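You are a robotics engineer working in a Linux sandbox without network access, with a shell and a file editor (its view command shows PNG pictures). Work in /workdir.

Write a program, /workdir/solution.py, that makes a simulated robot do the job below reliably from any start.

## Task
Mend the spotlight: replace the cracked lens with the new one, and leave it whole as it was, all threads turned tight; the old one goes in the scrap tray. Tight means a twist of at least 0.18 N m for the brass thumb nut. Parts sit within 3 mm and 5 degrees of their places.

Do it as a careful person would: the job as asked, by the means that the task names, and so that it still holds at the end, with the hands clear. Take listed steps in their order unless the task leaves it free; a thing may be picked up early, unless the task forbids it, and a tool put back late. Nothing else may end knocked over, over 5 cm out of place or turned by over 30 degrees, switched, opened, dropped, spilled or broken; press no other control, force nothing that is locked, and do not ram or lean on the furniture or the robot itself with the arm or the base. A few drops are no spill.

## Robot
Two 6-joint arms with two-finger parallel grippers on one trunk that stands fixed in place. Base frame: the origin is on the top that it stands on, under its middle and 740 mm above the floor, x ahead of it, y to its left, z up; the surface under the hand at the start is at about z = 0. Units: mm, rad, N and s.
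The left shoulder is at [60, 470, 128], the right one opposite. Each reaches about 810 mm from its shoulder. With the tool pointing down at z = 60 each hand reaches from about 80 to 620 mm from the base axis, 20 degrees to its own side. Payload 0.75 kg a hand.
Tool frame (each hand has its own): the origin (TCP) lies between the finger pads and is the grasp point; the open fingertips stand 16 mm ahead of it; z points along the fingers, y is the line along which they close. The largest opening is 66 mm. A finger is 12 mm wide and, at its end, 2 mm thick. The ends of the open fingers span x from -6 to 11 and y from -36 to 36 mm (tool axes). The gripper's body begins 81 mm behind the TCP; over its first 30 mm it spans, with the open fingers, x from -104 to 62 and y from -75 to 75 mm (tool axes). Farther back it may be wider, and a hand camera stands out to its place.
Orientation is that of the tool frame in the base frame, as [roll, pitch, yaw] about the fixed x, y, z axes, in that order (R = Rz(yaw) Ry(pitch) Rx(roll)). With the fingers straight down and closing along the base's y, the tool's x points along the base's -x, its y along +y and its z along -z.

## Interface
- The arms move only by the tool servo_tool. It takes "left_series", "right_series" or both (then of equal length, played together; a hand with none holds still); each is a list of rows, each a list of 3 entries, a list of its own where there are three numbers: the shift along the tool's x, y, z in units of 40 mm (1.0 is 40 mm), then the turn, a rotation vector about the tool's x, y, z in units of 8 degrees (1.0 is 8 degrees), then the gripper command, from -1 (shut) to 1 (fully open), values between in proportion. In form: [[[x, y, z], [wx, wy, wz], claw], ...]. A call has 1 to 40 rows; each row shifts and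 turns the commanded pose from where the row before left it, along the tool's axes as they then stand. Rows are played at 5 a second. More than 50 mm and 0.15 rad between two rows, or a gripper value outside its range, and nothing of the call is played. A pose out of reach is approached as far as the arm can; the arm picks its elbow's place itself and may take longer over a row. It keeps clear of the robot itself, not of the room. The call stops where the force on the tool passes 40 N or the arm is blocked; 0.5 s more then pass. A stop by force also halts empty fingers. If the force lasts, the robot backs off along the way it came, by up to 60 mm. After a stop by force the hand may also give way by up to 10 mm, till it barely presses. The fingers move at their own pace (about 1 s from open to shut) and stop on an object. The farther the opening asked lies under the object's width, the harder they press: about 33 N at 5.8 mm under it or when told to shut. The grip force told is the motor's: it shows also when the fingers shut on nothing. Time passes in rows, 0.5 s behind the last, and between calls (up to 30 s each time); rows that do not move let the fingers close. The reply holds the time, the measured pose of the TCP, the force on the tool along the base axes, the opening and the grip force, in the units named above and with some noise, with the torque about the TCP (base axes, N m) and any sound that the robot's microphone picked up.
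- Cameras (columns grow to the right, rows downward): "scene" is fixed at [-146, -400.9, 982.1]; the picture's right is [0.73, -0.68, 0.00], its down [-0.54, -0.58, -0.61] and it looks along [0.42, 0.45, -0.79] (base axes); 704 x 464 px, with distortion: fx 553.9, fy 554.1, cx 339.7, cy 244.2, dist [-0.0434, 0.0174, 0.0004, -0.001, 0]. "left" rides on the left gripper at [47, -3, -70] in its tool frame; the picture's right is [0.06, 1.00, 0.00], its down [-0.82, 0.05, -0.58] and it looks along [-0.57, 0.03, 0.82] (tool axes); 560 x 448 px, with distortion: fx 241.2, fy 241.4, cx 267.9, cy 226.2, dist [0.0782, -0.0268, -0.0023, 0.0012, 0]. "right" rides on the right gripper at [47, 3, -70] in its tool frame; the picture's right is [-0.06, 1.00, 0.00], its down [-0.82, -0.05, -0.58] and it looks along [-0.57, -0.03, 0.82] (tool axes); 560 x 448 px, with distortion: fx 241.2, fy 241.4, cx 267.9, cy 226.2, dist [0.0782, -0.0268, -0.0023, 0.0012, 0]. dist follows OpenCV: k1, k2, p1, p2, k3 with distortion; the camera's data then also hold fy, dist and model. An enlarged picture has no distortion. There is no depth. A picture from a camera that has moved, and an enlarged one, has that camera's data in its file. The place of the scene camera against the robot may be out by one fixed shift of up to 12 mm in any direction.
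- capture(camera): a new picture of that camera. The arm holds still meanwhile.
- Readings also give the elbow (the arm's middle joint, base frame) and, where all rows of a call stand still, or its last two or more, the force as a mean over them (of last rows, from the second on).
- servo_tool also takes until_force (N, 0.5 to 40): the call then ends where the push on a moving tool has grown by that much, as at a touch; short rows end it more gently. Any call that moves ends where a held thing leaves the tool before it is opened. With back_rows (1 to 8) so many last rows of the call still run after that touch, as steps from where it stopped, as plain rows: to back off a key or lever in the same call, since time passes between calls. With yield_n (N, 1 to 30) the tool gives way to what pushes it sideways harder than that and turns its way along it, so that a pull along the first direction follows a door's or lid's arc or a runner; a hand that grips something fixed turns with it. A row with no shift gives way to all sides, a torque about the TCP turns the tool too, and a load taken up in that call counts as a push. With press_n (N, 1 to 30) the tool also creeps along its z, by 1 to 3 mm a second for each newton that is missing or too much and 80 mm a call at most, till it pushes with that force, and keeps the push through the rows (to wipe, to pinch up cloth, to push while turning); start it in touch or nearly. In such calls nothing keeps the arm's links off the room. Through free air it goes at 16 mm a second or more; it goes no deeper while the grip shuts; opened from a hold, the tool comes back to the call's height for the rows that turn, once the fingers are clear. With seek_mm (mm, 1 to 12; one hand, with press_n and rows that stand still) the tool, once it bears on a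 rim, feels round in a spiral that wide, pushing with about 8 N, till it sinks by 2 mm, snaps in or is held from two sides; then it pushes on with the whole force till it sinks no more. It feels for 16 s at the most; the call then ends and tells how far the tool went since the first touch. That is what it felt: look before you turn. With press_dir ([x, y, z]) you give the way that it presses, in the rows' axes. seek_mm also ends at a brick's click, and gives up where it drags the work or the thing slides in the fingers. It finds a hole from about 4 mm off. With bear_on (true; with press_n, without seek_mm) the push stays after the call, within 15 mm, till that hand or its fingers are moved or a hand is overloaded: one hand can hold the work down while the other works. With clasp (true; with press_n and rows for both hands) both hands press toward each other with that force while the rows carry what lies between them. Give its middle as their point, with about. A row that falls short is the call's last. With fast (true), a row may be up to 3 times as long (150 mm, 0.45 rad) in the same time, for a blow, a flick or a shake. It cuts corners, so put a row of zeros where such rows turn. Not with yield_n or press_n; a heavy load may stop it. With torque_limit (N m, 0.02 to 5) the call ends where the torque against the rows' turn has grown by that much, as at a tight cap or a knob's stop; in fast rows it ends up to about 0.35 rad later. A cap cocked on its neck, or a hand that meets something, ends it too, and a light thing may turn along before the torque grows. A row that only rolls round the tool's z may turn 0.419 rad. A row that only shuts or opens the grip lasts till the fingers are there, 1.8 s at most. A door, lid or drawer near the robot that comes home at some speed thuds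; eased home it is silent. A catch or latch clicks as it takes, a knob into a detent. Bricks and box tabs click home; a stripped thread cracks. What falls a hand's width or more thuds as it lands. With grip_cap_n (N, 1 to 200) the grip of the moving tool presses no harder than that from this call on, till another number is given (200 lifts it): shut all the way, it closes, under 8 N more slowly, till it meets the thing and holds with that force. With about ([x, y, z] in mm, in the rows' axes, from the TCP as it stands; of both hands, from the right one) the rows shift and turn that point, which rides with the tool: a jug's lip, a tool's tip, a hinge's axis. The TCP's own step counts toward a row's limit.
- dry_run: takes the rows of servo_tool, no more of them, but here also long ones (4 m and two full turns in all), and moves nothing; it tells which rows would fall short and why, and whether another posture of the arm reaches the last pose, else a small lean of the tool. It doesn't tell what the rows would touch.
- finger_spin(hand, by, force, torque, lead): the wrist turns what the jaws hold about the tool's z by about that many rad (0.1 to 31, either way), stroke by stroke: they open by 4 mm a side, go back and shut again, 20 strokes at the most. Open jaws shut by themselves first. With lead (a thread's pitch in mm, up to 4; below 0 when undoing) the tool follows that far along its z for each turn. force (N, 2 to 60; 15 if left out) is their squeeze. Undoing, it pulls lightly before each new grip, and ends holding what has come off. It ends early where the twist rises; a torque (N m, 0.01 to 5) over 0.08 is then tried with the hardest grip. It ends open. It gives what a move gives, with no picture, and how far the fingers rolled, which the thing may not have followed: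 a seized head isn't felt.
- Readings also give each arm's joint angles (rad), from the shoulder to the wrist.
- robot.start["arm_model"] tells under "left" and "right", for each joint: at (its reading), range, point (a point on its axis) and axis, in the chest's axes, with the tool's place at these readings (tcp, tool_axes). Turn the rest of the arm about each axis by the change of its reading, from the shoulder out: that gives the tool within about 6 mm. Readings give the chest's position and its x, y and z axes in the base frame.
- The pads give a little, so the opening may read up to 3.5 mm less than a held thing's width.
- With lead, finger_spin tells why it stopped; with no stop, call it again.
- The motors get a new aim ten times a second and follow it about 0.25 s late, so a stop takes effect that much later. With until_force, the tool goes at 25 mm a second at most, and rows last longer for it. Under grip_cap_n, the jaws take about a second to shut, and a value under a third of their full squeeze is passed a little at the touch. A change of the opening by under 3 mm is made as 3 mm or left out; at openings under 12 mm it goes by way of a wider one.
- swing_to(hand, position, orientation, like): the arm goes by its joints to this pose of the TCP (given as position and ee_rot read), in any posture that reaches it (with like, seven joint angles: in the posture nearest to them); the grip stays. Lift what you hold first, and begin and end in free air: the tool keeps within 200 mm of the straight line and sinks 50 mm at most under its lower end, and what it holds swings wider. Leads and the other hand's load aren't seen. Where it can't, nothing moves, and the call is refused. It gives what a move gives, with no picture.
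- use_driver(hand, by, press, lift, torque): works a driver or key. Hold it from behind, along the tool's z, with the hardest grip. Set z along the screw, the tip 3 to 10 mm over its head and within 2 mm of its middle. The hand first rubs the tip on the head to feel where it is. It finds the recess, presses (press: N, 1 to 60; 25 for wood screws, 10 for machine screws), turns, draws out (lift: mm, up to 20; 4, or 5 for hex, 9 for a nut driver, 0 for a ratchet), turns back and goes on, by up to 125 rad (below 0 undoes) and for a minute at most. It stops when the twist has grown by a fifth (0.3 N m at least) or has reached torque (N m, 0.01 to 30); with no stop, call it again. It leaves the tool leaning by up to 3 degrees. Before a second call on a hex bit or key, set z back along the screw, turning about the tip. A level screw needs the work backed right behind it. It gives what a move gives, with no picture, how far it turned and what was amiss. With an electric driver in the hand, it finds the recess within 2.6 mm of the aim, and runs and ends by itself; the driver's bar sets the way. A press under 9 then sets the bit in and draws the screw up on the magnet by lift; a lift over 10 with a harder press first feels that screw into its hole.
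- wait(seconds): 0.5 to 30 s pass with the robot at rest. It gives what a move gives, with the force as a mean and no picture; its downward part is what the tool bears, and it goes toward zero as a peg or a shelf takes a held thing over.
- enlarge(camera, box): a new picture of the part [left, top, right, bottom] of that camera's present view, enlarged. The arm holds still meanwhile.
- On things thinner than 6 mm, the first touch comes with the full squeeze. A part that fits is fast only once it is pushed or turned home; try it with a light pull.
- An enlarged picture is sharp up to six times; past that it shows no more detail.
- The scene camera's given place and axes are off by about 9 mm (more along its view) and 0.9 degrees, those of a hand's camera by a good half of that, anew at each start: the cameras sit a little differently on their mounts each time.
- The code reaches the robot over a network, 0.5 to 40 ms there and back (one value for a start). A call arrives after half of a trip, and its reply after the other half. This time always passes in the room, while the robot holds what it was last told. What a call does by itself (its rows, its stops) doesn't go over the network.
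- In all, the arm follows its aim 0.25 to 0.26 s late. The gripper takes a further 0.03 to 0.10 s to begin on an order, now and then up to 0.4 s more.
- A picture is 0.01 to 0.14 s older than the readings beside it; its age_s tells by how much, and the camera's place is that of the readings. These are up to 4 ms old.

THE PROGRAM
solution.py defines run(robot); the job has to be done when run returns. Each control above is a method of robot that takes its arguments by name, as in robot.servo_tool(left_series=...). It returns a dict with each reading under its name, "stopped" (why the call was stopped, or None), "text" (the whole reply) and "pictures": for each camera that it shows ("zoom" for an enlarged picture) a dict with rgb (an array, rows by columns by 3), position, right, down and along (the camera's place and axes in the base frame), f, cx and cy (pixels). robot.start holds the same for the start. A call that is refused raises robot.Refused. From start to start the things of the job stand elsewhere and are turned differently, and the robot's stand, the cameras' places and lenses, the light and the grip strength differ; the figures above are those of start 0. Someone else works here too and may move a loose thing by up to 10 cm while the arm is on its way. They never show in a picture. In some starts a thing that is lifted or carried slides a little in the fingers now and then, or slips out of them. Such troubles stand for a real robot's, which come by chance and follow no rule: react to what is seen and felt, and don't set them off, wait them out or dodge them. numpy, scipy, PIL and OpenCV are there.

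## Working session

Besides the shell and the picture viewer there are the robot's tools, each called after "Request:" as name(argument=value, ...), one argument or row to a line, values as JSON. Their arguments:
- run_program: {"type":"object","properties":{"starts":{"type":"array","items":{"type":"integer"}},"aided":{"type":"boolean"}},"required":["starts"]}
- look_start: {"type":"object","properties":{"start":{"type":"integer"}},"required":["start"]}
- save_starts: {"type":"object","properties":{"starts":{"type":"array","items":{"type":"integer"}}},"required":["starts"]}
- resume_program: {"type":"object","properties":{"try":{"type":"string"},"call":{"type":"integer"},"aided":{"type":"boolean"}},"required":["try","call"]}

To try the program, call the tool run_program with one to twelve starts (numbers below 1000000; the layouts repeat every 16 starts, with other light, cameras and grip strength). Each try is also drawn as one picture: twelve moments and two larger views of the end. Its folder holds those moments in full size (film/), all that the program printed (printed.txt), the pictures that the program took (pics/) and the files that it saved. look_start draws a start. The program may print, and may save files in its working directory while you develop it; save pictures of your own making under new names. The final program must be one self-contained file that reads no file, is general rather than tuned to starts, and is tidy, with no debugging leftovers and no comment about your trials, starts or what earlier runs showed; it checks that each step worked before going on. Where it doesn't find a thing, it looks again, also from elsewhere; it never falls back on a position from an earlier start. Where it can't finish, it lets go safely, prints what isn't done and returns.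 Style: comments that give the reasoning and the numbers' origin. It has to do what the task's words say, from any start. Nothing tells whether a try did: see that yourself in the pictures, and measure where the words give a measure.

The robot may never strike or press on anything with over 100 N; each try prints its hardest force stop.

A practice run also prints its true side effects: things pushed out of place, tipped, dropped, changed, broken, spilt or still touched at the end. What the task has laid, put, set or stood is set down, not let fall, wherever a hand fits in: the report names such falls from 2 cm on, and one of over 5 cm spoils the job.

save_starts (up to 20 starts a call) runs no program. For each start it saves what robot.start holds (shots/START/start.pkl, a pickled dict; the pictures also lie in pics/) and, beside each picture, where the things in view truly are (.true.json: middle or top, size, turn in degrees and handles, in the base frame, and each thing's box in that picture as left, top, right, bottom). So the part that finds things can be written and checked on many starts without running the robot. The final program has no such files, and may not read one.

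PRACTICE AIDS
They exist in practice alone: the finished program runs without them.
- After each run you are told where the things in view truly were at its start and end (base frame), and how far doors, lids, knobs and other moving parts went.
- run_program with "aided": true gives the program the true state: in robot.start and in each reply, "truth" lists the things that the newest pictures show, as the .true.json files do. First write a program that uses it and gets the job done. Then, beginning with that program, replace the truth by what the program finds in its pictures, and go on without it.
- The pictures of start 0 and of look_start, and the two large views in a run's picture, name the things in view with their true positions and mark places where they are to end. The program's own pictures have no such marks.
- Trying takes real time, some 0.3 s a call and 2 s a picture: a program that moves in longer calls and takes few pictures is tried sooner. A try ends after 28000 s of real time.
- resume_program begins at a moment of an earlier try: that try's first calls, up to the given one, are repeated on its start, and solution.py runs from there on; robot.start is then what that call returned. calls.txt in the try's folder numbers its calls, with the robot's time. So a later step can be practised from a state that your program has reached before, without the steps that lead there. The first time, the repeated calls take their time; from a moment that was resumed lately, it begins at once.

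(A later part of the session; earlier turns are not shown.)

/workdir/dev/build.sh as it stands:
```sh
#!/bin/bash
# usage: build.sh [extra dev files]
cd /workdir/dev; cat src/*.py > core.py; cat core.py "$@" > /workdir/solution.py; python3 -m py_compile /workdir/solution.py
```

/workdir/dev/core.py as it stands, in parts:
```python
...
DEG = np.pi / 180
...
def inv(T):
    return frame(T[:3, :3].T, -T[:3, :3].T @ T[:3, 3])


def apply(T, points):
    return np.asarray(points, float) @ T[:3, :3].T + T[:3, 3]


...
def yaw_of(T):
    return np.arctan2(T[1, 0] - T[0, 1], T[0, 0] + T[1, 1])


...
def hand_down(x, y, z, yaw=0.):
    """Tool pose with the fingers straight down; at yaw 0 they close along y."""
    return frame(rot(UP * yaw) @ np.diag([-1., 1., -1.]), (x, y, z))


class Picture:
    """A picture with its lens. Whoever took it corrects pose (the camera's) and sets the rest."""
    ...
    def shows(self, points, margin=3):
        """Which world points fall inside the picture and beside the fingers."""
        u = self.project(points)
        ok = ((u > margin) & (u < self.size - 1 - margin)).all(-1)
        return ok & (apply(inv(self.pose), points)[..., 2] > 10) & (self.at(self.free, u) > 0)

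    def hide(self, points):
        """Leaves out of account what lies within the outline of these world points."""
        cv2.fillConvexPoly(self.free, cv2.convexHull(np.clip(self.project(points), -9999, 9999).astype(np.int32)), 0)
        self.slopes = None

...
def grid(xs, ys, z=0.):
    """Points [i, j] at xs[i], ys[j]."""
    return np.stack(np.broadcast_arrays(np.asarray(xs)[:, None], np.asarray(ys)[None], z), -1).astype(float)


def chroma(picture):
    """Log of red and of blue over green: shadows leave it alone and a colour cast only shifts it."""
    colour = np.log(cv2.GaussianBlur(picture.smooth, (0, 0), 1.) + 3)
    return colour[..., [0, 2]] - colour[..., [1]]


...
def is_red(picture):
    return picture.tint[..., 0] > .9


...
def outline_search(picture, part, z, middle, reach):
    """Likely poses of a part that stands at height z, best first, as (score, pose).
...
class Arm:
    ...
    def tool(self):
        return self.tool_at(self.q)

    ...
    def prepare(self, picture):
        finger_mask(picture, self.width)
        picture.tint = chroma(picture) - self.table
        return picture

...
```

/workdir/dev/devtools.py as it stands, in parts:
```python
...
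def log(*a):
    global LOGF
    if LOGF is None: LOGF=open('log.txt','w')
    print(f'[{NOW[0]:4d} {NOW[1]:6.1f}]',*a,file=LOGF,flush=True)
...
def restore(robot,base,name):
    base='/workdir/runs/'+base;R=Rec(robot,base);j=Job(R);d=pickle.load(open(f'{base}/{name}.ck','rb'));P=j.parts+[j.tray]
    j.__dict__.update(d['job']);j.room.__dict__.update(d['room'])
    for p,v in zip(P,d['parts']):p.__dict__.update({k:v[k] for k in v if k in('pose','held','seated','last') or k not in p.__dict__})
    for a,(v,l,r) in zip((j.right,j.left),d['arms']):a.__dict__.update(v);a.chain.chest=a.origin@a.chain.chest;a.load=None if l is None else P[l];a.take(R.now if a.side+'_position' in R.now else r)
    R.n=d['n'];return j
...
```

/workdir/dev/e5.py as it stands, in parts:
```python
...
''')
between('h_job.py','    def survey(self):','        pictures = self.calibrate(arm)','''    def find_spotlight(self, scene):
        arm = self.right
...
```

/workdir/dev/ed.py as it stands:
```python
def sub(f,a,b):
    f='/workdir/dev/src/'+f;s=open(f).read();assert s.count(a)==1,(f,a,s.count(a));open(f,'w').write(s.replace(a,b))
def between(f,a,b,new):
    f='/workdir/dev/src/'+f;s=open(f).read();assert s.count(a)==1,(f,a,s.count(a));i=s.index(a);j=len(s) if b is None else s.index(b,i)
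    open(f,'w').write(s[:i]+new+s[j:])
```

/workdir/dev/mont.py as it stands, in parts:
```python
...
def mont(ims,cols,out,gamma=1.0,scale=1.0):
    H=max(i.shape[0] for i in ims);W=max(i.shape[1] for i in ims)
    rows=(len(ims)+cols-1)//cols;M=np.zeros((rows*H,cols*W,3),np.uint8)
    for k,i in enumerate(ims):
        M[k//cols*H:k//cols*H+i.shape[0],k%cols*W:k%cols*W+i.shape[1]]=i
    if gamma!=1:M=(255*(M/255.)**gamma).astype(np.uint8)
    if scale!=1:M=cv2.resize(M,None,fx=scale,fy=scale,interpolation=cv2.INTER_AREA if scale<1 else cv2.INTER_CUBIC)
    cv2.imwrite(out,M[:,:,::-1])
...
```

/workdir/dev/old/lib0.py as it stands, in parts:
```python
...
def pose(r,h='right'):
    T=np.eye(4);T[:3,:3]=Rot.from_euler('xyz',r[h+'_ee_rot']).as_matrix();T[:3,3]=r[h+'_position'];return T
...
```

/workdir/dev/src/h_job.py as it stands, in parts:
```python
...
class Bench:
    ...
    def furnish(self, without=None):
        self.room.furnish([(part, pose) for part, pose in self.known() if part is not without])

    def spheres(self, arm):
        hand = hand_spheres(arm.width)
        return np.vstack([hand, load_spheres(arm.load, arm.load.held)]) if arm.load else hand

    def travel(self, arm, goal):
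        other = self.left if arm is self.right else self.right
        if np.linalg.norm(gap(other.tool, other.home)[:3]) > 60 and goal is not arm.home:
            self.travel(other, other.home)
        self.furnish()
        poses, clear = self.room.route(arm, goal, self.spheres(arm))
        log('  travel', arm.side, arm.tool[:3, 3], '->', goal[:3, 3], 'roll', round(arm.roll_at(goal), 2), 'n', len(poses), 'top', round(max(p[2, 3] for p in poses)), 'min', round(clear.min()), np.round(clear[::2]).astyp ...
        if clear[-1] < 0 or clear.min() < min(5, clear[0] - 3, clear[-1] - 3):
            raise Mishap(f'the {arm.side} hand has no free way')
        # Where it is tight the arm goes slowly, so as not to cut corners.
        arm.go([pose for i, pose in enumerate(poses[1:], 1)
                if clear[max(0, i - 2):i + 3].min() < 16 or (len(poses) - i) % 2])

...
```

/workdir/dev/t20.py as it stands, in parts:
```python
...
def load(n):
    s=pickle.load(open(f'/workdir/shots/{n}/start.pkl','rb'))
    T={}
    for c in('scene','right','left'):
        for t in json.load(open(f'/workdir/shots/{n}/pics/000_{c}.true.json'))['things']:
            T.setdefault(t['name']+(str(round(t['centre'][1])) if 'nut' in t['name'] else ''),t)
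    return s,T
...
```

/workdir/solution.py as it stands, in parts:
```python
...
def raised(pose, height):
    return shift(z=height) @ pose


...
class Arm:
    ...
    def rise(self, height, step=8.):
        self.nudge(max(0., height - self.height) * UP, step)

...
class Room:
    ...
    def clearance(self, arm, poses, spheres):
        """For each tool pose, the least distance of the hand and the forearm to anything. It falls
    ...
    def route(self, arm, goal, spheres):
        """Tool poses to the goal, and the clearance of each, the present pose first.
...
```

Request:
resume_program(
  try="030_start36",
  call=457,
  aided=true,
)

```text
start 36: the program ran to its end; ended at 839 s after 101 calls; force stops 0; side effects: none; picture: runs/031_start36/film.png
truly, at the start (base frame, mm): new lens middle [168.0, 29.0, 9.0], turned 120.0 degrees; lens retainer middle [290.0, -80.0, 137.0], turned -90.0 degrees; light shade middle [290.0, -80.0, 174.0], turned -90.0 degrees; brass thumb nut middle [290.0, -20.0, 160.0], turned -90.0 degrees; brass thumb nut middle [290.0, -140.0, 160.0], turned -90.0 degrees; cracked lens middle [290.0, -80.0, 134.0], turned -90.0 degrees; scrap tray top [386.0, -383.0, 4.0], turned -103.0 degrees; scrap tray middle [386.0, -383.0, 15.0], turned -103.0 degrees; leaflet middle [497.0, 292.0, 133.0], turned -110.0 degrees; stopwatch middle [160.0, 340.0, 9.0], turned -78.0 degrees
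truly, at the end (base frame, mm): new lens middle [172.0, -191.0, 9.0], turned -51.0 degrees; lens retainer middle [407.0, -235.0, 12.0], turned -177.0 degrees; light shade middle [254.0, -464.0, 26.0], turned -89.0 degrees; brass thumb nut middle [222.0, -334.0, 11.0], turned 161.0 degrees; brass thumb nut middle [205.0, -269.0, 9.0], turned 105.0 degrees; cracked lens middle [290.0, -81.0, 134.0], turned -88.0 degrees; scrap tray top [386.0, -383.0, 4.0], turned -103.0 degrees; scrap tray middle [386.0, -383.0, 15.0], turned -103.0 degrees; parts bin middle [600.0, -540.0, 38.0], turned -93.0 degrees; leaflet middle [497.0, 292.0, 133.0], turned -110.0 degrees; stopwatch middle [160.0, 340.0, 9.0], turned -78.0 degrees; small carton middle [640.0, -340.0, 30.0], turned -84.0 degrees
recovered j.retainer
recovered j.nuts[1]
```

```bash
cd /workdir/dev; ./ld 031 170; grep -h "TRUTH\|grip left" ../runs/031*/log.txt | cut -c1-220
```

```text
== 031_start36
460  id retainer n42 0.23/107 off[-22.7, 3.4] 2nd 0.17@24 at [281, -85, 135] tilt 13 k1
463  id retainer n138 0.36/129 off[-0.6, 5.4] 2nd 0.24@24 at [280, -87, 168] tilt 29 k3
475  id retainer n108 0.69/258 off[-1.0, 0.4] 2nd 0.69@180 at [526, -102, 11] tilt 180 k5
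475 move retainer right cost 7.2 room 25 tilt 180 lean [ -2.52 -39.6 ]
503 move retainer right cost 2.0 room 31 tilt 90 lean [ 34.71 -19.87]
532 move shade right cost 1.5 room 16 tilt 0 lean [-9.92  0.73]
[ 532  803.3] TRUTH [('lens retainer', [415.0, -221.0, 12.0], -179.0, 0)] believed (array([ 413.96, -229.94,   11.5 ]), 0)
[ 532  803.3]   grip left nut room -9 roll 0.18 lean 0
[ 557  838.3]   grip left nut room 23 roll -0.08 lean 0
[ 558  838.3] TRUTH [('brass thumb nut', [222.0, -334.0, 11.0], 161.0, 51), ('brass thumb nut', [205.0, -269.0, 9.0], 105.0, 0)] believed (array([ 220.04, -333.51,    8.5 ]), 0)
```

```bash
cd /workdir/dev; grep -A22 "place for retainer.*tilt 0" ../runs/031*/log.txt | grep -v " pic \|sink"| cut -c1-260
```

```text
[ 516  778.1]   place for retainer [ 415. -230.    0.] tilt 0 lean [ 0.14 49.72] clear 27 cost 261
[ 516  778.1]   travel right [ 389.4  -275.71  104.05] -> [ 422.31 -230.01   66.89] roll -2.63 n 57 top 105 min 25 [32, 32, 32, 32, 32, 32, 32, 32, 32, 32, 32, 32, 32, 32, 32, 32, 31, 32, 32, 32, 32, 32, 32, 32, 28, 25, 26, 28, 28]
[ 520  793.0]   measure retainer 0.8 1 [ 0.41 -0.15 -1.2  -0.38  0.01  0.19]
[ 520  793.0]   held [16.97  0.18 23.68] tilt 49.7 w 55.4
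[ 528  799.9]   down retainer [-1.13  0.03  1.12  0.12 -0.18  0.29] tilt 0
[ 531  803.3]   grip retainer room 32 roll 0.59 lean 0
[ 532  803.3] TRUTH [('lens retainer', [415.0, -221.0, 12.0], -179.0, 0)] believed (array([ 413.96, -229.94,   11.5 ]), 0)
[ 532  803.3]   grip left nut room -9 roll 0.18 lean 0
[ 532  803.3]   move shade right cost 1.5 room 16 tilt 0 lean [-9.92  0.73] pinch [ 0.  0. 20.] 56
[ 533  805.6]   travel right [ 446.61 -230.8    51.54] -> [ 219.27 -318.55  116.05] roll -0.62 n 33 top 116 min -11 [-11, 10, 15, 16, 15, 20, 20, 25, 30, 32, 32, 32, 32, 32, 32, 32, 32]
[ 536  812.5]   measure shade 0.79 1 [ 0.6  -0.17  0.26 -0.24 -0.14 -0.05]
[ 540  816.9]   measure shade 0.81 1 [ 0.28  0.23  0.16 -0.11  0.04  0.05]
[ 543  820.4]   at grip [-0.83 -0.08  0.09 -0.08  0.2  -0.18]
[ 544  821.8]   shut shade 56.9 [ 219.64 -333.55   29.3 ]
```

View /workdir/runs/031_start36/film.png

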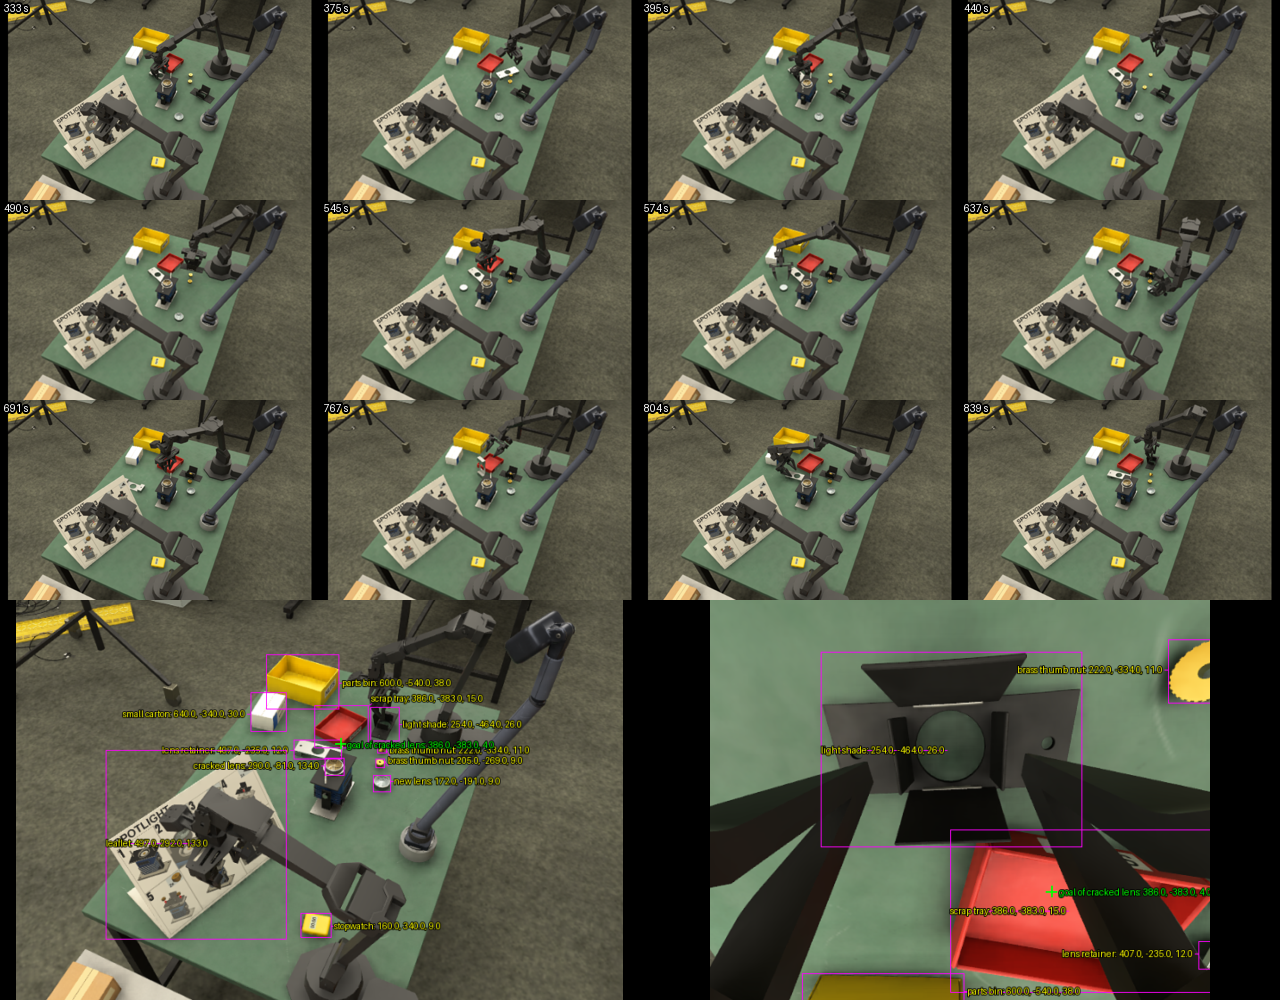

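```bash
cd /workdir/dev; cat > e6.py <<'E'
from ed import *
sub('h_job.py','''        self.furnish()
        poses, clear = self.room.route(arm, goal, self.spheres(arm))
''','''        self.furnish()
        now, higher = self.room.clearance(arm, [arm.tool, raised(arm.tool, 30)], self.spheres(arm))
        if now < min(10, higher - 5):       # out of a tight spot before it starts to turn
            log('  rise first', round(now), round(higher))  #D
            arm.rise(arm.height + 30)
        poses, clear = self.room.route(arm, goal, self.spheres(arm))
''')
E
python3 e6.py; ./build.sh devtools.py; tail -5 /workdir/solution.py | cut -c1-100
```

```text
            if part.pose is None:j.search(part)
            if min(np.linalg.norm(part.pose[2,:3]-T.rests[2*k+i][2,:3]) for i in(0,1))<.15 or (part.
            cost,room,_,_,part.pose,hold,width=j.moving_hold(j.right,part);log('  tipmove',round(cos
            j.pick(j.right,part,hold,width);j.lay_down(j.right)
    finally:j.turning[part]=old
```

Request:
run_program(
  starts=[64,65,66,67,68,69,70,71,72,73,74,75],
)

```text
start 64: the program ran to its end; ended at 880 s after 560 calls; force stops 0; side effects: none; picture: runs/032_start64/film.png
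truly, at the start (base frame, mm): new lens middle [325.0, 163.0, 9.0], turned 29.0 degrees; lens retainer middle [240.0, -80.0, 137.0], turned -90.0 degrees; light shade middle [240.0, -80.0, 174.0], turned -90.0 degrees; brass thumb nut middle [240.0, -20.0, 160.0], turned -90.0 degrees; brass thumb nut middle [240.0, -140.0, 160.0], turned -90.0 degrees; cracked lens middle [240.0, -80.0, 134.0], turned -90.0 degrees; scrap tray top [318.0, -257.0, 4.0], turned -119.0 degrees; scrap tray middle [318.0, -257.0, 15.0], turned -119.0 degrees; stopwatch middle [110.0, 340.0, 9.0], turned -78.0 degrees; leaflet middle [523.0, 193.0, 133.0], turned -87.0 degrees
truly, at the end (base frame, mm): new lens middle [241.0, -80.0, 134.0], turned -91.0 degrees; lens retainer middle [239.0, -81.0, 137.0], turned -90.0 degrees; light shade middle [239.0, -79.0, 174.0], turned -90.0 degrees; brass thumb nut middle [240.0, -20.0, 161.0], turned -173.0 degrees; brass thumb nut middle [240.0, -140.0, 161.0], turned 15.0 degrees; cracked lens middle [320.0, -254.0, 13.0], turned -91.0 degrees; scrap tray top [318.0, -257.0, 4.0], turned -119.0 degrees; scrap tray middle [318.0, -257.0, 15.0], turned -119.0 degrees; stopwatch middle [110.0, 340.0, 9.0], turned -78.0 degrees; leaflet middle [523.0, 193.0, 133.0], turned -87.0 degrees
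The spotlight is mended.

start 65: the program ran to its end; ended at 811 s after 529 calls; force stops 0; side effects: none; picture: runs/032_start65/film.png
truly, at the start (base frame, mm): new lens middle [295.0, 115.0, 9.0], turned -91.0 degrees; lens retainer middle [290.0, -80.0, 137.0], turned -90.0 degrees; light shade middle [290.0, -80.0, 174.0], turned -90.0 degrees; brass thumb nut middle [290.0, -20.0, 160.0], turned -90.0 degrees; brass thumb nut middle [290.0, -140.0, 160.0], turned -90.0 degrees; cracked lens middle [290.0, -80.0, 134.0], turned -90.0 degrees; scrap tray top [466.0, -253.0, 4.0], turned -115.0 degrees; scrap tray middle [466.0, -253.0, 15.0], turned -115.0 degrees
truly, at the end (base frame, mm): new lens middle [290.0, -80.0, 134.0], turned 30.0 degrees; lens retainer middle [291.0, -79.0, 137.0], turned -90.0 degrees; light shade middle [289.0, -79.0, 174.0], turned -90.0 degrees; brass thumb nut middle [290.0, -20.0, 161.0], turned 122.0 degrees; brass thumb nut middle [290.0, -140.0, 161.0], turned 90.0 degrees; cracked lens middle [466.0, -252.0, 13.0], turned -90.0 degrees; scrap tray top [466.0, -253.0, 4.0], turned -115.0 degrees; scrap tray middle [466.0, -253.0, 15.0], turned -115.0 degrees
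Trying again: the right nut is not where it was.
The spotlight is mended.

start 66: the program ran to its end; ended at 781 s after 508 calls; force stops 0; side effects: none; picture: runs/032_start66/film.png
truly, at the start (base frame, mm): new lens middle [154.0, -2.0, 9.0], turned 41.0 degrees; lens retainer middle [290.0, -80.0, 137.0], turned -90.0 degrees; light shade middle [290.0, -80.0, 174.0], turned -90.0 degrees; brass thumb nut middle [290.0, -20.0, 160.0], turned -90.0 degrees; brass thumb nut middle [290.0, -140.0, 160.0], turned -90.0 degrees; cracked lens middle [290.0, -80.0, 134.0], turned -90.0 degrees; scrap tray top [449.0, -336.0, 4.0], turned -99.0 degrees; stopwatch middle [160.0, 340.0, 9.0], turned -78.0 degrees; scrap tray middle [449.0, -336.0, 15.0], turned -99.0 degrees; leaflet middle [555.0, 238.0, 133.0], turned -110.0 degrees
truly, at the end (base frame, mm): new lens middle [290.0, -80.0, 134.0], turned 11.0 degrees; lens retainer middle [289.0, -81.0, 137.0], turned -90.0 degrees; light shade middle [290.0, -80.0, 174.0], turned -90.0 degrees; brass thumb nut middle [290.0, -20.0, 161.0], turned 105.0 degrees; brass thumb nut middle [290.0, -140.0, 161.0], turned 121.0 degrees; cracked lens middle [448.0, -337.0, 13.0], turned -75.0 degrees; scrap tray top [449.0, -336.0, 4.0], turned -99.0 degrees; stopwatch middle [160.0, 340.0, 9.0], turned -78.0 degrees; scrap tray middle [449.0, -336.0, 15.0], turned -99.0 degrees; leaflet middle [555.0, 238.0, 133.0], turned -110.0 degrees
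The spotlight is mended.

start 67: the program ran to its end; ended at 688 s after 511 calls; force stops 0; side effects: none; picture: runs/032_start67/film.png
truly, at the start (base frame, mm): new lens middle [144.0, -21.0, 9.0], turned -130.0 degrees; lens retainer middle [290.0, -80.0, 137.0], turned -90.0 degrees; light shade middle [290.0, -80.0, 174.0], turned -90.0 degrees; brass thumb nut middle [290.0, -20.0, 160.0], turned -90.0 degrees; brass thumb nut middle [290.0, -140.0, 160.0], turned -90.0 degrees; cracked lens middle [290.0, -80.0, 134.0], turned -90.0 degrees; scrap tray top [247.0, -292.0, 4.0], turned -96.0 degrees; scrap tray middle [247.0, -292.0, 15.0], turned -96.0 degrees; leaflet middle [461.0, 282.0, 133.0], turned -94.0 degrees; stopwatch middle [160.0, 340.0, 9.0], turned -78.0 degrees
truly, at the end (base frame, mm): new lens middle [144.0, -21.0, 9.0], turned -130.0 degrees; lens retainer middle [387.0, -266.0, 12.0], turned -106.0 degrees; light shade middle [101.0, -158.0, 26.0], turned 0.0 degrees; brass thumb nut middle [145.0, -277.0, 9.0], turned 111.0 degrees; brass thumb nut middle [235.0, -294.0, 13.0], turned 135.0 degrees; cracked lens middle [295.0, -430.0, 9.0], turned -104.0 degrees; scrap tray top [247.0, -292.0, 4.0], turned -96.0 degrees; scrap tray middle [247.0, -292.0, 15.0], turned -96.0 degrees; leaflet middle [461.0, 282.0, 133.0], turned -94.0 degrees; stopwatch middle [160.0, 340.0, 9.0], turned -78.0 degrees
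Trying again: there is no room for the cracked lens.
Trying again: there is no room for the cracked lens.
Trying again: there is no room for the cracked lens.
Trying again: there is no room for the cracked lens.
Trying again: there is no room for the cracked lens.
Trying again: there is no room for the cracked lens.
Trying again: there is no room for the cracked lens.
Trying again: there is no room for the cracked lens.
Trying again: there is no room for the cracked lens.
Trying again: there is no room for the cracked lens.
Stopped: there is no room for the cracked lens. Not done: put the cracked lens in the scrap tray; put the new lens in its place; put the retainer in its place; put the shade in its place; put the right nut on and tighten it; put the left nut on and tighten it

start 68: the program ran to its end; ended at 1101 s after 739 calls; force stops 0; side effects: none; picture: runs/032_start68/film.png
truly, at the start (base frame, mm): new lens middle [168.0, 29.0, 9.0], turned 120.0 degrees; lens retainer middle [290.0, -80.0, 137.0], turned -90.0 degrees; light shade middle [290.0, -80.0, 174.0], turned -90.0 degrees; brass thumb nut middle [290.0, -20.0, 160.0], turned -90.0 degrees; brass thumb nut middle [290.0, -140.0, 160.0], turned -90.0 degrees; cracked lens middle [290.0, -80.0, 134.0], turned -90.0 degrees; scrap tray top [386.0, -383.0, 4.0], turned -103.0 degrees; leaflet middle [497.0, 292.0, 133.0], turned -110.0 degrees; scrap tray middle [386.0, -383.0, 15.0], turned -103.0 degrees; stopwatch middle [160.0, 340.0, 9.0], turned -78.0 degrees
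truly, at the end (base frame, mm): new lens middle [291.0, -80.0, 134.0], turned 0.0 degrees; lens retainer middle [290.0, -80.0, 137.0], turned -89.0 degrees; light shade middle [289.0, -79.0, 174.0], turned -90.0 degrees; brass thumb nut middle [289.0, -20.0, 161.0], turned -31.0 degrees; brass thumb nut middle [290.0, -140.0, 161.0], turned 124.0 degrees; cracked lens middle [387.0, -384.0, 13.0], turned -74.0 degrees; scrap tray top [386.0, -383.0, 4.0], turned -103.0 degrees; leaflet middle [497.0, 292.0, 133.0], turned -110.0 degrees; stopwatch middle [160.0, 340.0, 9.0], turned -78.0 degrees; scrap tray middle [386.0, -383.0, 15.0], turned -103.0 degrees
Trying again: the new lens has left the fingers.
Trying again: the left nut has left the fingers.
Trying again: the fingers missed the left nut.
Trying again: the fingers missed the left nut.
Trying again: the fingers missed the left nut.
Trying again: the fingers missed the left nut.
Trying again: the fingers missed the left nut.
Trying again: the fingers missed the left nut.
Trying again: the fingers missed the left nut.
Trying again: the fingers missed the left nut.
Trying again: the fingers missed the left nut.
Stopped: the fingers missed the left nut. Not done: put the left nut on and tighten it

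start 69: the program ran to its end; ended at 419 s after 258 calls; force stops 0; side effects: none; picture: runs/032_start69/film.png
truly, at the start (base frame, mm): new lens middle [246.0, -220.0, 9.0], turned -28.0 degrees; lens retainer middle [290.0, -80.0, 137.0], turned -90.0 degrees; light shade middle [290.0, -80.0, 174.0], turned -90.0 degrees; brass thumb nut middle [290.0, -20.0, 160.0], turned -90.0 degrees; brass thumb nut middle [290.0, -140.0, 160.0], turned -90.0 degrees; cracked lens middle [290.0, -80.0, 134.0], turned -90.0 degrees; scrap tray top [490.0, -336.0, 4.0], turned -87.0 degrees; leaflet middle [449.0, 315.0, 133.0], turned -89.0 degrees; stopwatch middle [160.0, 340.0, 9.0], turned -78.0 degrees; scrap tray middle [490.0, -336.0, 15.0], turned -87.0 degrees
truly, at the end (base frame, mm): new lens middle [246.0, -220.0, 9.0], turned -28.0 degrees; lens retainer middle [107.0, -112.0, 12.0], turned -90.0 degrees; light shade middle [300.0, -368.0, 26.0], turned -60.0 degrees; brass thumb nut middle [152.0, -233.0, 9.0], turned -143.0 degrees; brass thumb nut middle [196.0, -278.0, 9.0], turned 165.0 degrees; cracked lens middle [376.0, -234.0, 9.0], turned -121.0 degrees; scrap tray top [490.0, -336.0, 4.0], turned -87.0 degrees; leaflet middle [449.0, 315.0, 133.0], turned -89.0 degrees; stopwatch middle [160.0, 340.0, 9.0], turned -78.0 degrees; scrap tray middle [490.0, -336.0, 15.0], turned -87.0 degrees
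Stopped: the scrap tray is nowhere to be seen. Not done: put the cracked lens in the scrap tray; put the new lens in its place; put the retainer in its place; put the shade in its place; put the right nut on and tighten it; put the left nut on and tighten it

start 70: the program ran to its end; ended at 392 s after 228 calls; force stops 0; side effects: none; picture: runs/032_start70/film.png
truly, at the start (base frame, mm): new lens middle [175.0, -58.0, 9.0], turned 95.0 degrees; lens retainer middle [290.0, -80.0, 137.0], turned -90.0 degrees; light shade middle [290.0, -80.0, 174.0], turned -90.0 degrees; brass thumb nut middle [290.0, -20.0, 160.0], turned -90.0 degrees; brass thumb nut middle [290.0, -140.0, 160.0], turned -90.0 degrees; cracked lens middle [290.0, -80.0, 134.0], turned -90.0 degrees; scrap tray top [377.0, -350.0, 4.0], turned -95.0 degrees; scrap tray middle [377.0, -350.0, 15.0], turned -95.0 degrees; stopwatch middle [160.0, 340.0, 9.0], turned -78.0 degrees
truly, at the end (base frame, mm): new lens middle [175.0, -58.0, 9.0], turned 95.0 degrees; lens retainer middle [290.0, -80.0, 137.0], turned -90.0 degrees; light shade middle [275.0, -81.0, 185.0], turned -90.0 degrees; brass thumb nut middle [185.0, -330.0, 9.0], turned 156.0 degrees; brass thumb nut middle [198.0, -271.0, 9.0], turned 164.0 degrees; cracked lens middle [290.0, -80.0, 134.0], turned -90.0 degrees; scrap tray top [377.0, -350.0, 4.0], turned -95.0 degrees; scrap tray middle [377.0, -350.0, 15.0], turned -95.0 degrees; stopwatch middle [160.0, 340.0, 9.0], turned -78.0 degrees
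Trying again: the shade has left the fingers.
Stopped: the left hand's camera doesn't get a clear view of the spotlight. Not done: take the shade off; take the retainer off; put the cracked lens in the scrap tray; put the new lens in its place; put the retainer in its place; put the shade in its place; put the right nut on and tighten it; put the left nut on and tighten it

start 71: the program ran to its end; ended at 813 s after 506 calls; force stops 0; side effects: none; picture: runs/032_start71/film.png
truly, at the start (base frame, mm): new lens middle [168.0, -59.0, 9.0], turned 176.0 degrees; lens retainer middle [290.0, -80.0, 137.0], turned -90.0 degrees; light shade middle [290.0, -80.0, 174.0], turned -90.0 degrees; brass thumb nut middle [290.0, -20.0, 160.0], turned -90.0 degrees; brass thumb nut middle [290.0, -140.0, 160.0], turned -90.0 degrees; cracked lens middle [290.0, -80.0, 134.0], turned -90.0 degrees; scrap tray top [303.0, -338.0, 4.0], turned -119.0 degrees; scrap tray middle [303.0, -338.0, 15.0], turned -119.0 degrees; stopwatch middle [160.0, 340.0, 9.0], turned -78.0 degrees; leaflet middle [482.0, 243.0, 133.0], turned -94.0 degrees
truly, at the end (base frame, mm): new lens middle [291.0, -80.0, 134.0], turned 11.0 degrees; lens retainer middle [289.0, -80.0, 137.0], turned -90.0 degrees; light shade middle [290.0, -79.0, 174.0], turned -91.0 degrees; brass thumb nut middle [290.0, -20.0, 161.0], turned 15.0 degrees; brass thumb nut middle [290.0, -140.0, 161.0], turned 166.0 degrees; cracked lens middle [303.0, -339.0, 13.0], turned -90.0 degrees; scrap tray top [303.0, -338.0, 4.0], turned -119.0 degrees; scrap tray middle [303.0, -338.0, 15.0], turned -119.0 degrees; stopwatch middle [160.0, 340.0, 9.0], turned -78.0 degrees; leaflet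 middle [482.0, 243.0, 133.0], turned -94.0 degrees
Trying again: the left nut has left the fingers.
The spotlight is mended.

start 72: the program ran to its end; ended at 875 s after 576 calls; force stops 0; side effects: none; picture: runs/032_start72/film.png
truly, at the start (base frame, mm): new lens middle [285.0, 87.0, 9.0], turned -161.0 degrees; lens retainer middle [290.0, -80.0, 137.0], turned -90.0 degrees; light shade middle [290.0, -80.0, 174.0], turned -90.0 degrees; brass thumb nut middle [290.0, -20.0, 160.0], turned -90.0 degrees; brass thumb nut middle [290.0, -140.0, 160.0], turned -90.0 degrees; cracked lens middle [290.0, -80.0, 134.0], turned -90.0 degrees; scrap tray top [387.0, -330.0, 4.0], turned -74.0 degrees; scrap tray middle [387.0, -330.0, 15.0], turned -74.0 degrees; stopwatch middle [160.0, 340.0, 9.0], turned -78.0 degrees; leaflet middle [564.0, 208.0, 133.0], turned -96.0 degrees
truly, at the end (base frame, mm): new lens middle [290.0, -81.0, 134.0], turned 4.0 degrees; lens retainer middle [290.0, -81.0, 137.0], turned -90.0 degrees; light shade middle [289.0, -80.0, 174.0], turned -90.0 degrees; brass thumb nut middle [290.0, -20.0, 161.0], turned 122.0 degrees; brass thumb nut middle [290.0, -140.0, 161.0], turned 113.0 degrees; cracked lens middle [390.0, -329.0, 13.0], turned -60.0 degrees; scrap tray top [387.0, -330.0, 4.0], turned -74.0 degrees; scrap tray middle [387.0, -330.0, 15.0], turned -74.0 degrees; stopwatch middle [160.0, 340.0, 9.0], turned -78.0 degrees
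The spotlight is mended.

start 73: the program ran to its end; ended at 759 s after 478 calls; force stops 0; side effects: none; picture: runs/032_start73/film.png
truly, at the start (base frame, mm): new lens middle [398.0, -106.0, 9.0], turned 155.0 degrees; lens retainer middle [290.0, -80.0, 137.0], turned -90.0 degrees; light shade middle [290.0, -80.0, 174.0], turned -90.0 degrees; brass thumb nut middle [290.0, -20.0, 160.0], turned -90.0 degrees; brass thumb nut middle [290.0, -140.0, 160.0], turned -90.0 degrees; cracked lens middle [290.0, -80.0, 134.0], turned -90.0 degrees; scrap tray top [489.0, -314.0, 4.0], turned -87.0 degrees; scrap tray middle [489.0, -314.0, 15.0], turned -87.0 degrees; leaflet middle [520.0, 222.0, 133.0], turned -74.0 degrees
truly, at the end (base frame, mm): new lens middle [290.0, -80.0, 134.0], turned 140.0 degrees; lens retainer middle [291.0, -79.0, 137.0], turned -90.0 degrees; light shade middle [291.0, -80.0, 174.0], turned -90.0 degrees; brass thumb nut middle [290.0, -20.0, 161.0], turned 119.0 degrees; brass thumb nut middle [290.0, -140.0, 161.0], turned 116.0 degrees; cracked lens middle [486.0, -304.0, 13.0], turned -45.0 degrees; scrap tray top [489.0, -314.0, 4.0], turned -87.0 degrees; scrap tray middle [489.0, -314.0, 15.0], turned -87.0 degrees; leaflet middle [520.0, 222.0, 133.0], turned -74.0 degrees
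The spotlight is mended.

start 74: the program ran to its end; ended at 976 s after 638 calls; force stops 0; side effects: none; picture: runs/032_start74/film.png
truly, at the start (base frame, mm): new lens middle [432.0, 71.0, 9.0], turned -49.0 degrees; lens retainer middle [290.0, -80.0, 137.0], turned -90.0 degrees; light shade middle [290.0, -80.0, 174.0], turned -90.0 degrees; brass thumb nut middle [290.0, -20.0, 160.0], turned -90.0 degrees; brass thumb nut middle [290.0, -140.0, 160.0], turned -90.0 degrees; cracked lens middle [290.0, -80.0, 134.0], turned -90.0 degrees; scrap tray top [461.0, -279.0, 4.0], turned -67.0 degrees; stopwatch middle [160.0, 340.0, 9.0], turned -78.0 degrees; scrap tray middle [461.0, -279.0, 15.0], turned -67.0 degrees
truly, at the end (base frame, mm): new lens middle [291.0, -80.0, 134.0], turned -22.0 degrees; lens retainer middle [289.0, -80.0, 137.0], turned -90.0 degrees; light shade middle [291.0, -81.0, 174.0], turned -90.0 degrees; brass thumb nut middle [290.0, -20.0, 161.0], turned 106.0 degrees; brass thumb nut middle [290.0, -140.0, 161.0], turned 133.0 degrees; cracked lens middle [464.0, -281.0, 13.0], turned -46.0 degrees; scrap tray top [461.0, -279.0, 4.0], turned -67.0 degrees; scrap tray middle [461.0, -279.0, 15.0], turned -67.0 degrees; stopwatch middle [160.0, 340.0, 9.0], turned -78.0 degrees
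Trying again: the right nut has left the fingers.
The spotlight is mended.

start 75: the program ran to its end; ended at 894 s after 590 calls; force stops 0; side effects: none; picture: runs/032_start75/film.png
truly, at the start (base frame, mm): new lens middle [288.0, 76.0, 9.0], turned 167.0 degrees; lens retainer middle [290.0, -80.0, 137.0], turned -90.0 degrees; light shade middle [290.0, -80.0, 174.0], turned -90.0 degrees; brass thumb nut middle [290.0, -20.0, 160.0], turned -90.0 degrees; brass thumb nut middle [290.0, -140.0, 160.0], turned -90.0 degrees; cracked lens middle [290.0, -80.0, 134.0], turned -90.0 degrees; scrap tray top [320.0, -293.0, 4.0], turned -98.0 degrees; scrap tray middle [320.0, -293.0, 15.0], turned -98.0 degrees; leaflet middle [542.0, 238.0, 133.0], turned -85.0 degrees
truly, at the end (base frame, mm): new lens middle [290.0, -80.0, 134.0], turned -92.0 degrees; lens retainer middle [290.0, -80.0, 137.0], turned -90.0 degrees; light shade middle [291.0, -80.0, 174.0], turned -90.0 degrees; brass thumb nut middle [290.0, -20.0, 161.0], turned 101.0 degrees; brass thumb nut middle [290.0, -140.0, 161.0], turned 119.0 degrees; cracked lens middle [320.0, -293.0, 13.0], turned -61.0 degrees; scrap tray top [320.0, -293.0, 4.0], turned -98.0 degrees; scrap tray middle [320.0, -293.0, 15.0], turned -98.0 degrees; leaflet middle [542.0, 238.0, 133.0], turned -85.0 degrees
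The spotlight is mended.
```

```bash
cd /workdir/dev; grep -h "survey\|tray\|place for\|  down \|MISHAP" ../runs/032_start67/log.txt | cut -c1-150 | head -16; echo; grep -h "survey\|tray\|place for" ../runs/032_start69/log.txt | cut -c1-150 | head -30
```

```text
[  47   60.5] survey scrap tray 0.95 [ 245.57 -290.12]
[  47   60.5] survey new lens 1.0 [140. -20.]
[  84  142.3]   place for right nut [ 235. -290.    0.] tilt 0 lean [-0.07 -0.12] clear 26 cost 48
[  91  156.7]   down right nut [ 1.19  0.43  4.01  0.2  -0.11 -0.22] tilt 0
[ 130  233.4]   place for left nut [ 145. -275.    0.] tilt 0 lean [-0.36  0.54] clear 25 cost 71
[ 140  252.1]   down left nut [ 1.21  1.44 -0.25  0.53 -0.26 -0.25] tilt 0
[ 156  273.6]   place for shade [ 100. -155.    0.] tilt 0 lean [0.02 0.1 ] clear 32 cost 169
[ 164  286.6]   down shade [-0.56  0.82  0.39  0.22 -0.15  0.1 ] tilt 0
[ 180  307.3]   place for retainer [ 385. -260.    0.] tilt 0 lean [-0.14  0.03] clear 31 cost 198
[ 189  318.9]   down retainer [ 1.45 -0.61  0.53 -0.07 -0.16 -0.39] tilt 0
[ 192  322.2] STEP put the cracked lens in the scrap tray
[ 208  343.6]   tray 0.53 0.62 [ 244.64 -289.26]
[ 208  343.6] MISHAP there is no room for the cracked lens
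[ 212  347.8]   place for cracked lens [ 280. -440.    0.] tilt 0 lean [-0.34  0.11] clear 27 cost 196
[ 221  357.8]   down cracked lens [ 1.09  0.25  0.34  0.1  -0.31  0.02] tilt 0
[ 240  379.0]   tray 0.51 0.57 [ 247.23 -289.79]

[  53   68.8] survey scrap tray 0.92 [ 476.09 -334.94]
[  53   68.8] survey new lens 0.99 [ 238. -222.]
[  89  151.4]   place for right nut [ 190. -275.    0.] tilt 0 lean [-0.04  0.15] clear 32 cost 15
[ 136  244.4]   place for left nut [ 145. -230.    0.] tilt 0 lean [-0.3  -0.06] clear 28 cost 71
[ 162  283.9]   place for shade [ 295. -365.    0.] tilt 0 lean [ 0.67 -0.06] clear 31 cost 141
[ 189  319.0]   place for retainer [ 100. -110.    0.] tilt 0 lean [ 0.3  -0.17] clear 32 cost 187
[ 199  332.7] STEP put the cracked lens in the scrap tray
[ 236  389.5] TROUBLE the scrap tray is nowhere to be seen
[ 241  394.4]   place for cracked lens [ 370. -230.    0.] tilt 0 lean [ 0.04 -0.29] clear 28 cost 198
```

View /workdir/runs/032_start67/map.png

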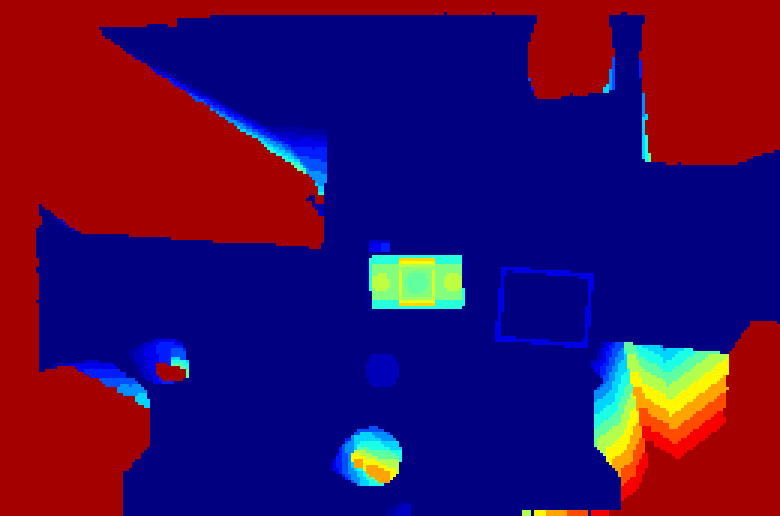

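```bash
cd /workdir/dev; grep -A22 "STEP put the cracked" ../runs/032_start69/log.txt | grep -v sink | cut -c1-170; ls ../runs/032_start69/pics | tail -50 | tr '\n' ' '; cat mont.py
```

```text
[ 199  332.7] STEP put the cracked lens in the scrap tray
[ 200  333.5]   travel right [  99.18 -113.54   69.74] -> [283.34 -79.19 197.5 ] roll 1.05 n 30 top 198 min 24 [30, 32, 32, 32, 32, 32, 32, 32, 32, 32, 32, 32, 32, 27, 25
[ 203  340.3] sight right fit(0.83 n489) [ 0.23  0.34  0.2  -0.03  0.23 -0.01]
[ 203  340.3]       pic 19 sight
[ 207  343.8]   measure cracked lens 0.91 3 [ 0.26  0.54  0.49 -0.03  0.12 -0.  ]
[ 207  343.8]       pic 20 measure cracked lens
[ 207  343.8]   judge 0.15 -0.45
[ 210  346.8]   at grip [-0.01  1.32  1.45 -0.14  0.09  0.18]
[ 211  348.2]   shut cracked lens 50.6 [283.58 -79.47 151.52]
[ 212  350.4]   travel right [282.51 -81.8  174.73] -> [ 457.06 -341.11  180.  ] roll -0.0 n 37 top 217 min 20 [20, 28, 32, 27, 25, 27, 32, 32, 32, 32, 32, 32, 32, 32, 32
[ 215  356.0]   travel right [ 456.44 -337.56  182.53] -> [ 476.09 -334.94  180.  ] roll 1.5 n 19 top 205 min 24 [25, 29, 24, 26, 29, 32, 32, 32, 32, 30]
[ 218  361.6]   travel right [ 476.07 -331.99  181.58] -> [ 250. -300.  180.] roll 0.0 n 25 top 182 min 32 [32, 32, 32, 32, 32, 32, 32, 32, 32, 32, 32, 32, 32]
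[ 221  368.7]   travel right [ 252.57 -300.76  181.01] -> [ 410.63 -407.07  180.  ] roll 0.0 n 18 top 181 min 26 [32, 32, 32, 32, 32, 32, 32, 32, 32]
[ 224  372.7]   travel right [ 406.41 -406.7   175.77] -> [ 450. -150.  180.] roll -0.0 n 24 top 180 min 30 [31, 32, 32, 32, 32, 32, 32, 32, 32, 32, 32, 32]
[ 227  377.4]   travel right [ 452.43 -151.93  177.18] -> [277.12 -27.72 240.  ] roll 0.0 n 24 top 240 min 25 [32, 32, 32, 32, 32, 32, 26, 25, 32, 32, 32, 32]
[ 230  382.0]   travel right [277.39 -26.46 235.92] -> [160.  -0. 180.] roll -0.0 n 13 top 236 min 29 [32, 32, 29, 32, 32, 32, 32]
[ 233  385.5]   travel right [161.64   3.06 170.62] -> [ 160. -200.  180.] roll -0.0 n 19 top 180 min 32 [32, 32, 32, 32, 32, 32, 32, 32, 32, 32]
[ 236  389.5] TROUBLE the scrap tray is nowhere to be seen
[ 237  390.5]   travel left [300.85 470.93 345.89] -> [300.61 470.71 345.69] roll 0.01 n 2 top 346 min 32 [32]
[ 241  394.4]   place for cracked lens [ 370. -230.    0.] tilt 0 lean [ 0.04 -0.29] clear 28 cost 198
[ 241  394.4]   travel right [ 159.54 -201.46  219.94] -> [ 369.92 -229.95   66.03] roll 1.2 n 28 top 220 min 22 [32, 32, 32, 32, 32, 32, 30, 28, 26, 22, 24, 32, 32, 32]
[ 244  401.8]   measure cracked lens 0.88 3 [ 0.46 -0.03 -1.05 -0.08 -0.14 -0.  ]
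[ 244  401.8]       pic 21 measure cracked lens
061_right.json 061_right.png 062_scene.json 062_scene.png 068_zoom.json 068_zoom.png 112_zoom.json 112_zoom.png 126_zoom.json 126_zoom.png 166_zoom.json 166_zoom.png 180_zoom.json 180_zoom.png 184_zoom.json 184_zoom.png 195_zoom.json 195_zoom.png 209_zoom.json 209_zoom.png 213_zoom.json 213_zoom.png 224_zoom.json 224_zoom.png 235_zoom.json 235_zoom.png 240_zoom.json 240_zoom.png 248_right.json 248_right.png 252_right.json 252_right.png 255_right.json 255_right.png 258_right.json 258_right.png 261_right.json 261_right.png 265_right.json 265_right.png 268_right.json 268_right.png 271_right.json 271_right.png 276_right.json 276_right.png 280_zoom.json 280_zoom.png 293_right.json 293_right.png import sys,pickle,cv2,numpy as np,glob
def load(run):
    return pickle.load(open(glob.glob(f'/workdir/runs/{run}*/log.pkl')[0],'rb'))
def mont(ims,cols,out,gamma=1.0,scale=1.0):
    H=max(i.shape[0] for i in ims);W=max(i.shape[1] for i in ims)
    rows=(len(ims)+cols-1)//cols;M=np.zeros((rows*H,cols*W,3),np.uint8)
    for k,i in enumerate(ims):
        M[k//cols*H:k//cols*H+i.shape[0],k%cols*W:k%cols*W+i.shape[1]]=i
    if gamma!=1:M=(255*(M/255.)**gamma).astype(np.uint8)
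    if scale!=1:M=cv2.resize(M,None,fx=scale,fy=scale,interpolation=cv2.INTER_AREA if scale<1 else cv2.INTER_CUBIC)
    cv2.imwrite(out,M[:,:,::-1])
if __name__=='__main__':
    L=load(sys.argv[1]);cols=int(sys.argv[2]);g=float(sys.argv[3]);ims=[]
    for a in sys.argv[4:]:
        k='z' if a[-1]=='z' else 'p';ims.append(L[int(a.rstrip('z'))][k]['rgb'])
    mont(ims,cols,'/workdir/pics/a.png',g)
```

```bash
cd /workdir/dev; cat > pm.py <<'E'
import sys,cv2,glob
from mont import mont
run=glob.glob(f'/workdir/runs/{sys.argv[1]}*')[0];ims=[cv2.imread(glob.glob(f'{run}/pics/{int(n):03d}_*.png')[0])[:,:,::-1] for n in sys.argv[4:]]
mont(ims,int(sys.argv[2]),'/workdir/pics/a.png',1.0,float(sys.argv[3]))
E
python3 pm.py 032_start69 3 .7 248 252 255 258 261 276
```

```text
(no output)
```

View /workdir/pics/a.png

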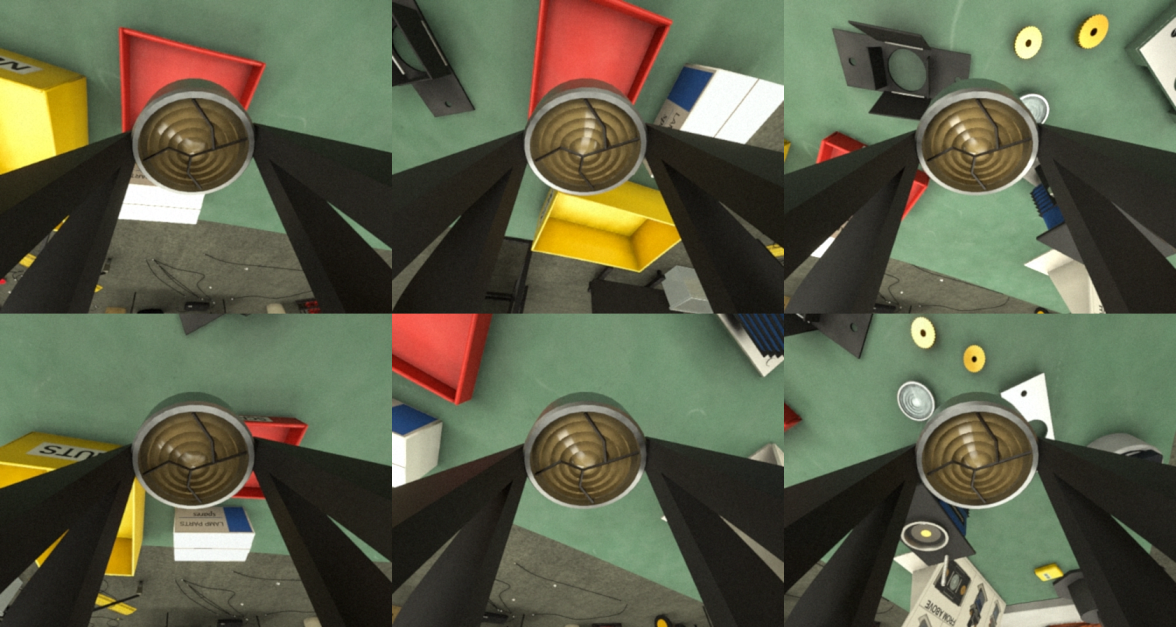

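```bash
cd /workdir/dev; cat > off.py <<'E'
import os,sys,json,glob; os.chdir('/tmp'); sys.path.insert(0,'/workdir')
exec(open('/workdir/dev/core.py').read()); exec(open('/workdir/dev/devtools.py').read())
log=lambda *a:print(*a)
keep=lambda *a,**k:None
class Fake:
    Refused=KeyError
    def __init__(s): s.start={}
def pic(run,n):
    f=glob.glob(f'/workdir/runs/{run}/pics/{n:03d}_*.png')[0];d=json.load(open(f[:-3]+'json'));d['rgb']=cv2.imread(f)[:,:,::-1].copy();return d
E
cat > /tmp/t2.py <<'E'
exec(open('/workdir/dev/off.py').read())
j=restore(Fake(),'032_start69','s6');a=j.right;print(a.table)
d=pic('032_start69',248);print({k:v for k,v in d.items() if k!='rgb'})
p=Picture(d);p.tint=chroma(p)-a.table
for u in((290,100),(240,80),(180,100),(420,100),(100,50)):print(u,p.rgb[u[1],u[0]],p.tint[u[1],u[0]])
print(is_red(p).sum())
E
python3 /tmp/t2.py
```

```text
[-0.22 -0.24]
{'position': [414.9, -350.6, 251.0], 'right': [-0.2708, 0.9626, -0.0057], 'down': [0.772, 0.2207, 0.5961], 'along': [0.5751, 0.157, -0.803], 'f': 241.2, 'cx': 267.9, 'cy': 226.2, 'fy': 241.4, 'dist': [0.0782, -0.0268, -0.0023, 0.0012, 0], 'model': 'radial', 'age_s': 0.135}
(290, 100) [226  82  69] [1.2  0.08]
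(240, 80) [214  83  73] [1.14 0.11]
(180, 100) [145  28  17] [ 1.78 -0.14]
(420, 100) [110 138 111] [-0.02  0.  ]
(100, 50) [108 133 105] [ 0.01 -0.01]
14454
```

```bash
cd /workdir/dev; cat > /tmp/t2.py <<'E'
exec(open('/workdir/dev/off.py').read())
j=restore(Fake(),'032_start69','s6');a=j.right;print(j.tray.pose.round(2), j.tray.colour, j.tray.face_z)
for n in(248,252,258,261):
    p=Picture(pic('032_start69',n));p.tool=p.pose@inv(a.told_mount);p.pose=p.tool@a.mount;a.width=50.6;a.prepare(p)
    held=inv(hand_down(0,0,27.5));p.hide(apply(p.tool@held,j.old_lens.outline))
    r=outline_search(p,j.tray,0,p.tool[:2,3],330);print(n,[(round(s,2),q[:2,3],round(yaw_of(q)/DEG)) for s,q in r], p.shows(apply(j.tray.pose, grid(np.linspace(-60, 60, 9), np.linspace(-75, 75, 9), 30))).mean())
E
python3 /tmp/t2.py; grep -h "  tray" ../runs/03[2]*/log.txt | awk '{print $4,$5}' | sort | uniq -c | awk '{printf "%s/%s ",$2,$3}'
```

```text
[[   1.     -0.09    0.    476.09]
 [   0.09    1.      0.   -334.94]
 [   0.      0.      1.      0.  ]
 [   0.      0.      0.      1.  ]] <function is_red at 0x7f9c068c23e0> 30
248 [] 0.0
252 [] 0.0
258 [] 0.19753086419753085
261 [] 0.0
tray/0.5 tray/0.51 tray/0.52 tray/0.53 tray/0.54 tray/0.58 tray/0.6 tray/0.61 tray/0.62 tray/0.64 tray/0.65 tray/0.74 tray/0.76 tray/0.78 tray/0.79 tray/0.8 tray/0.81 
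```

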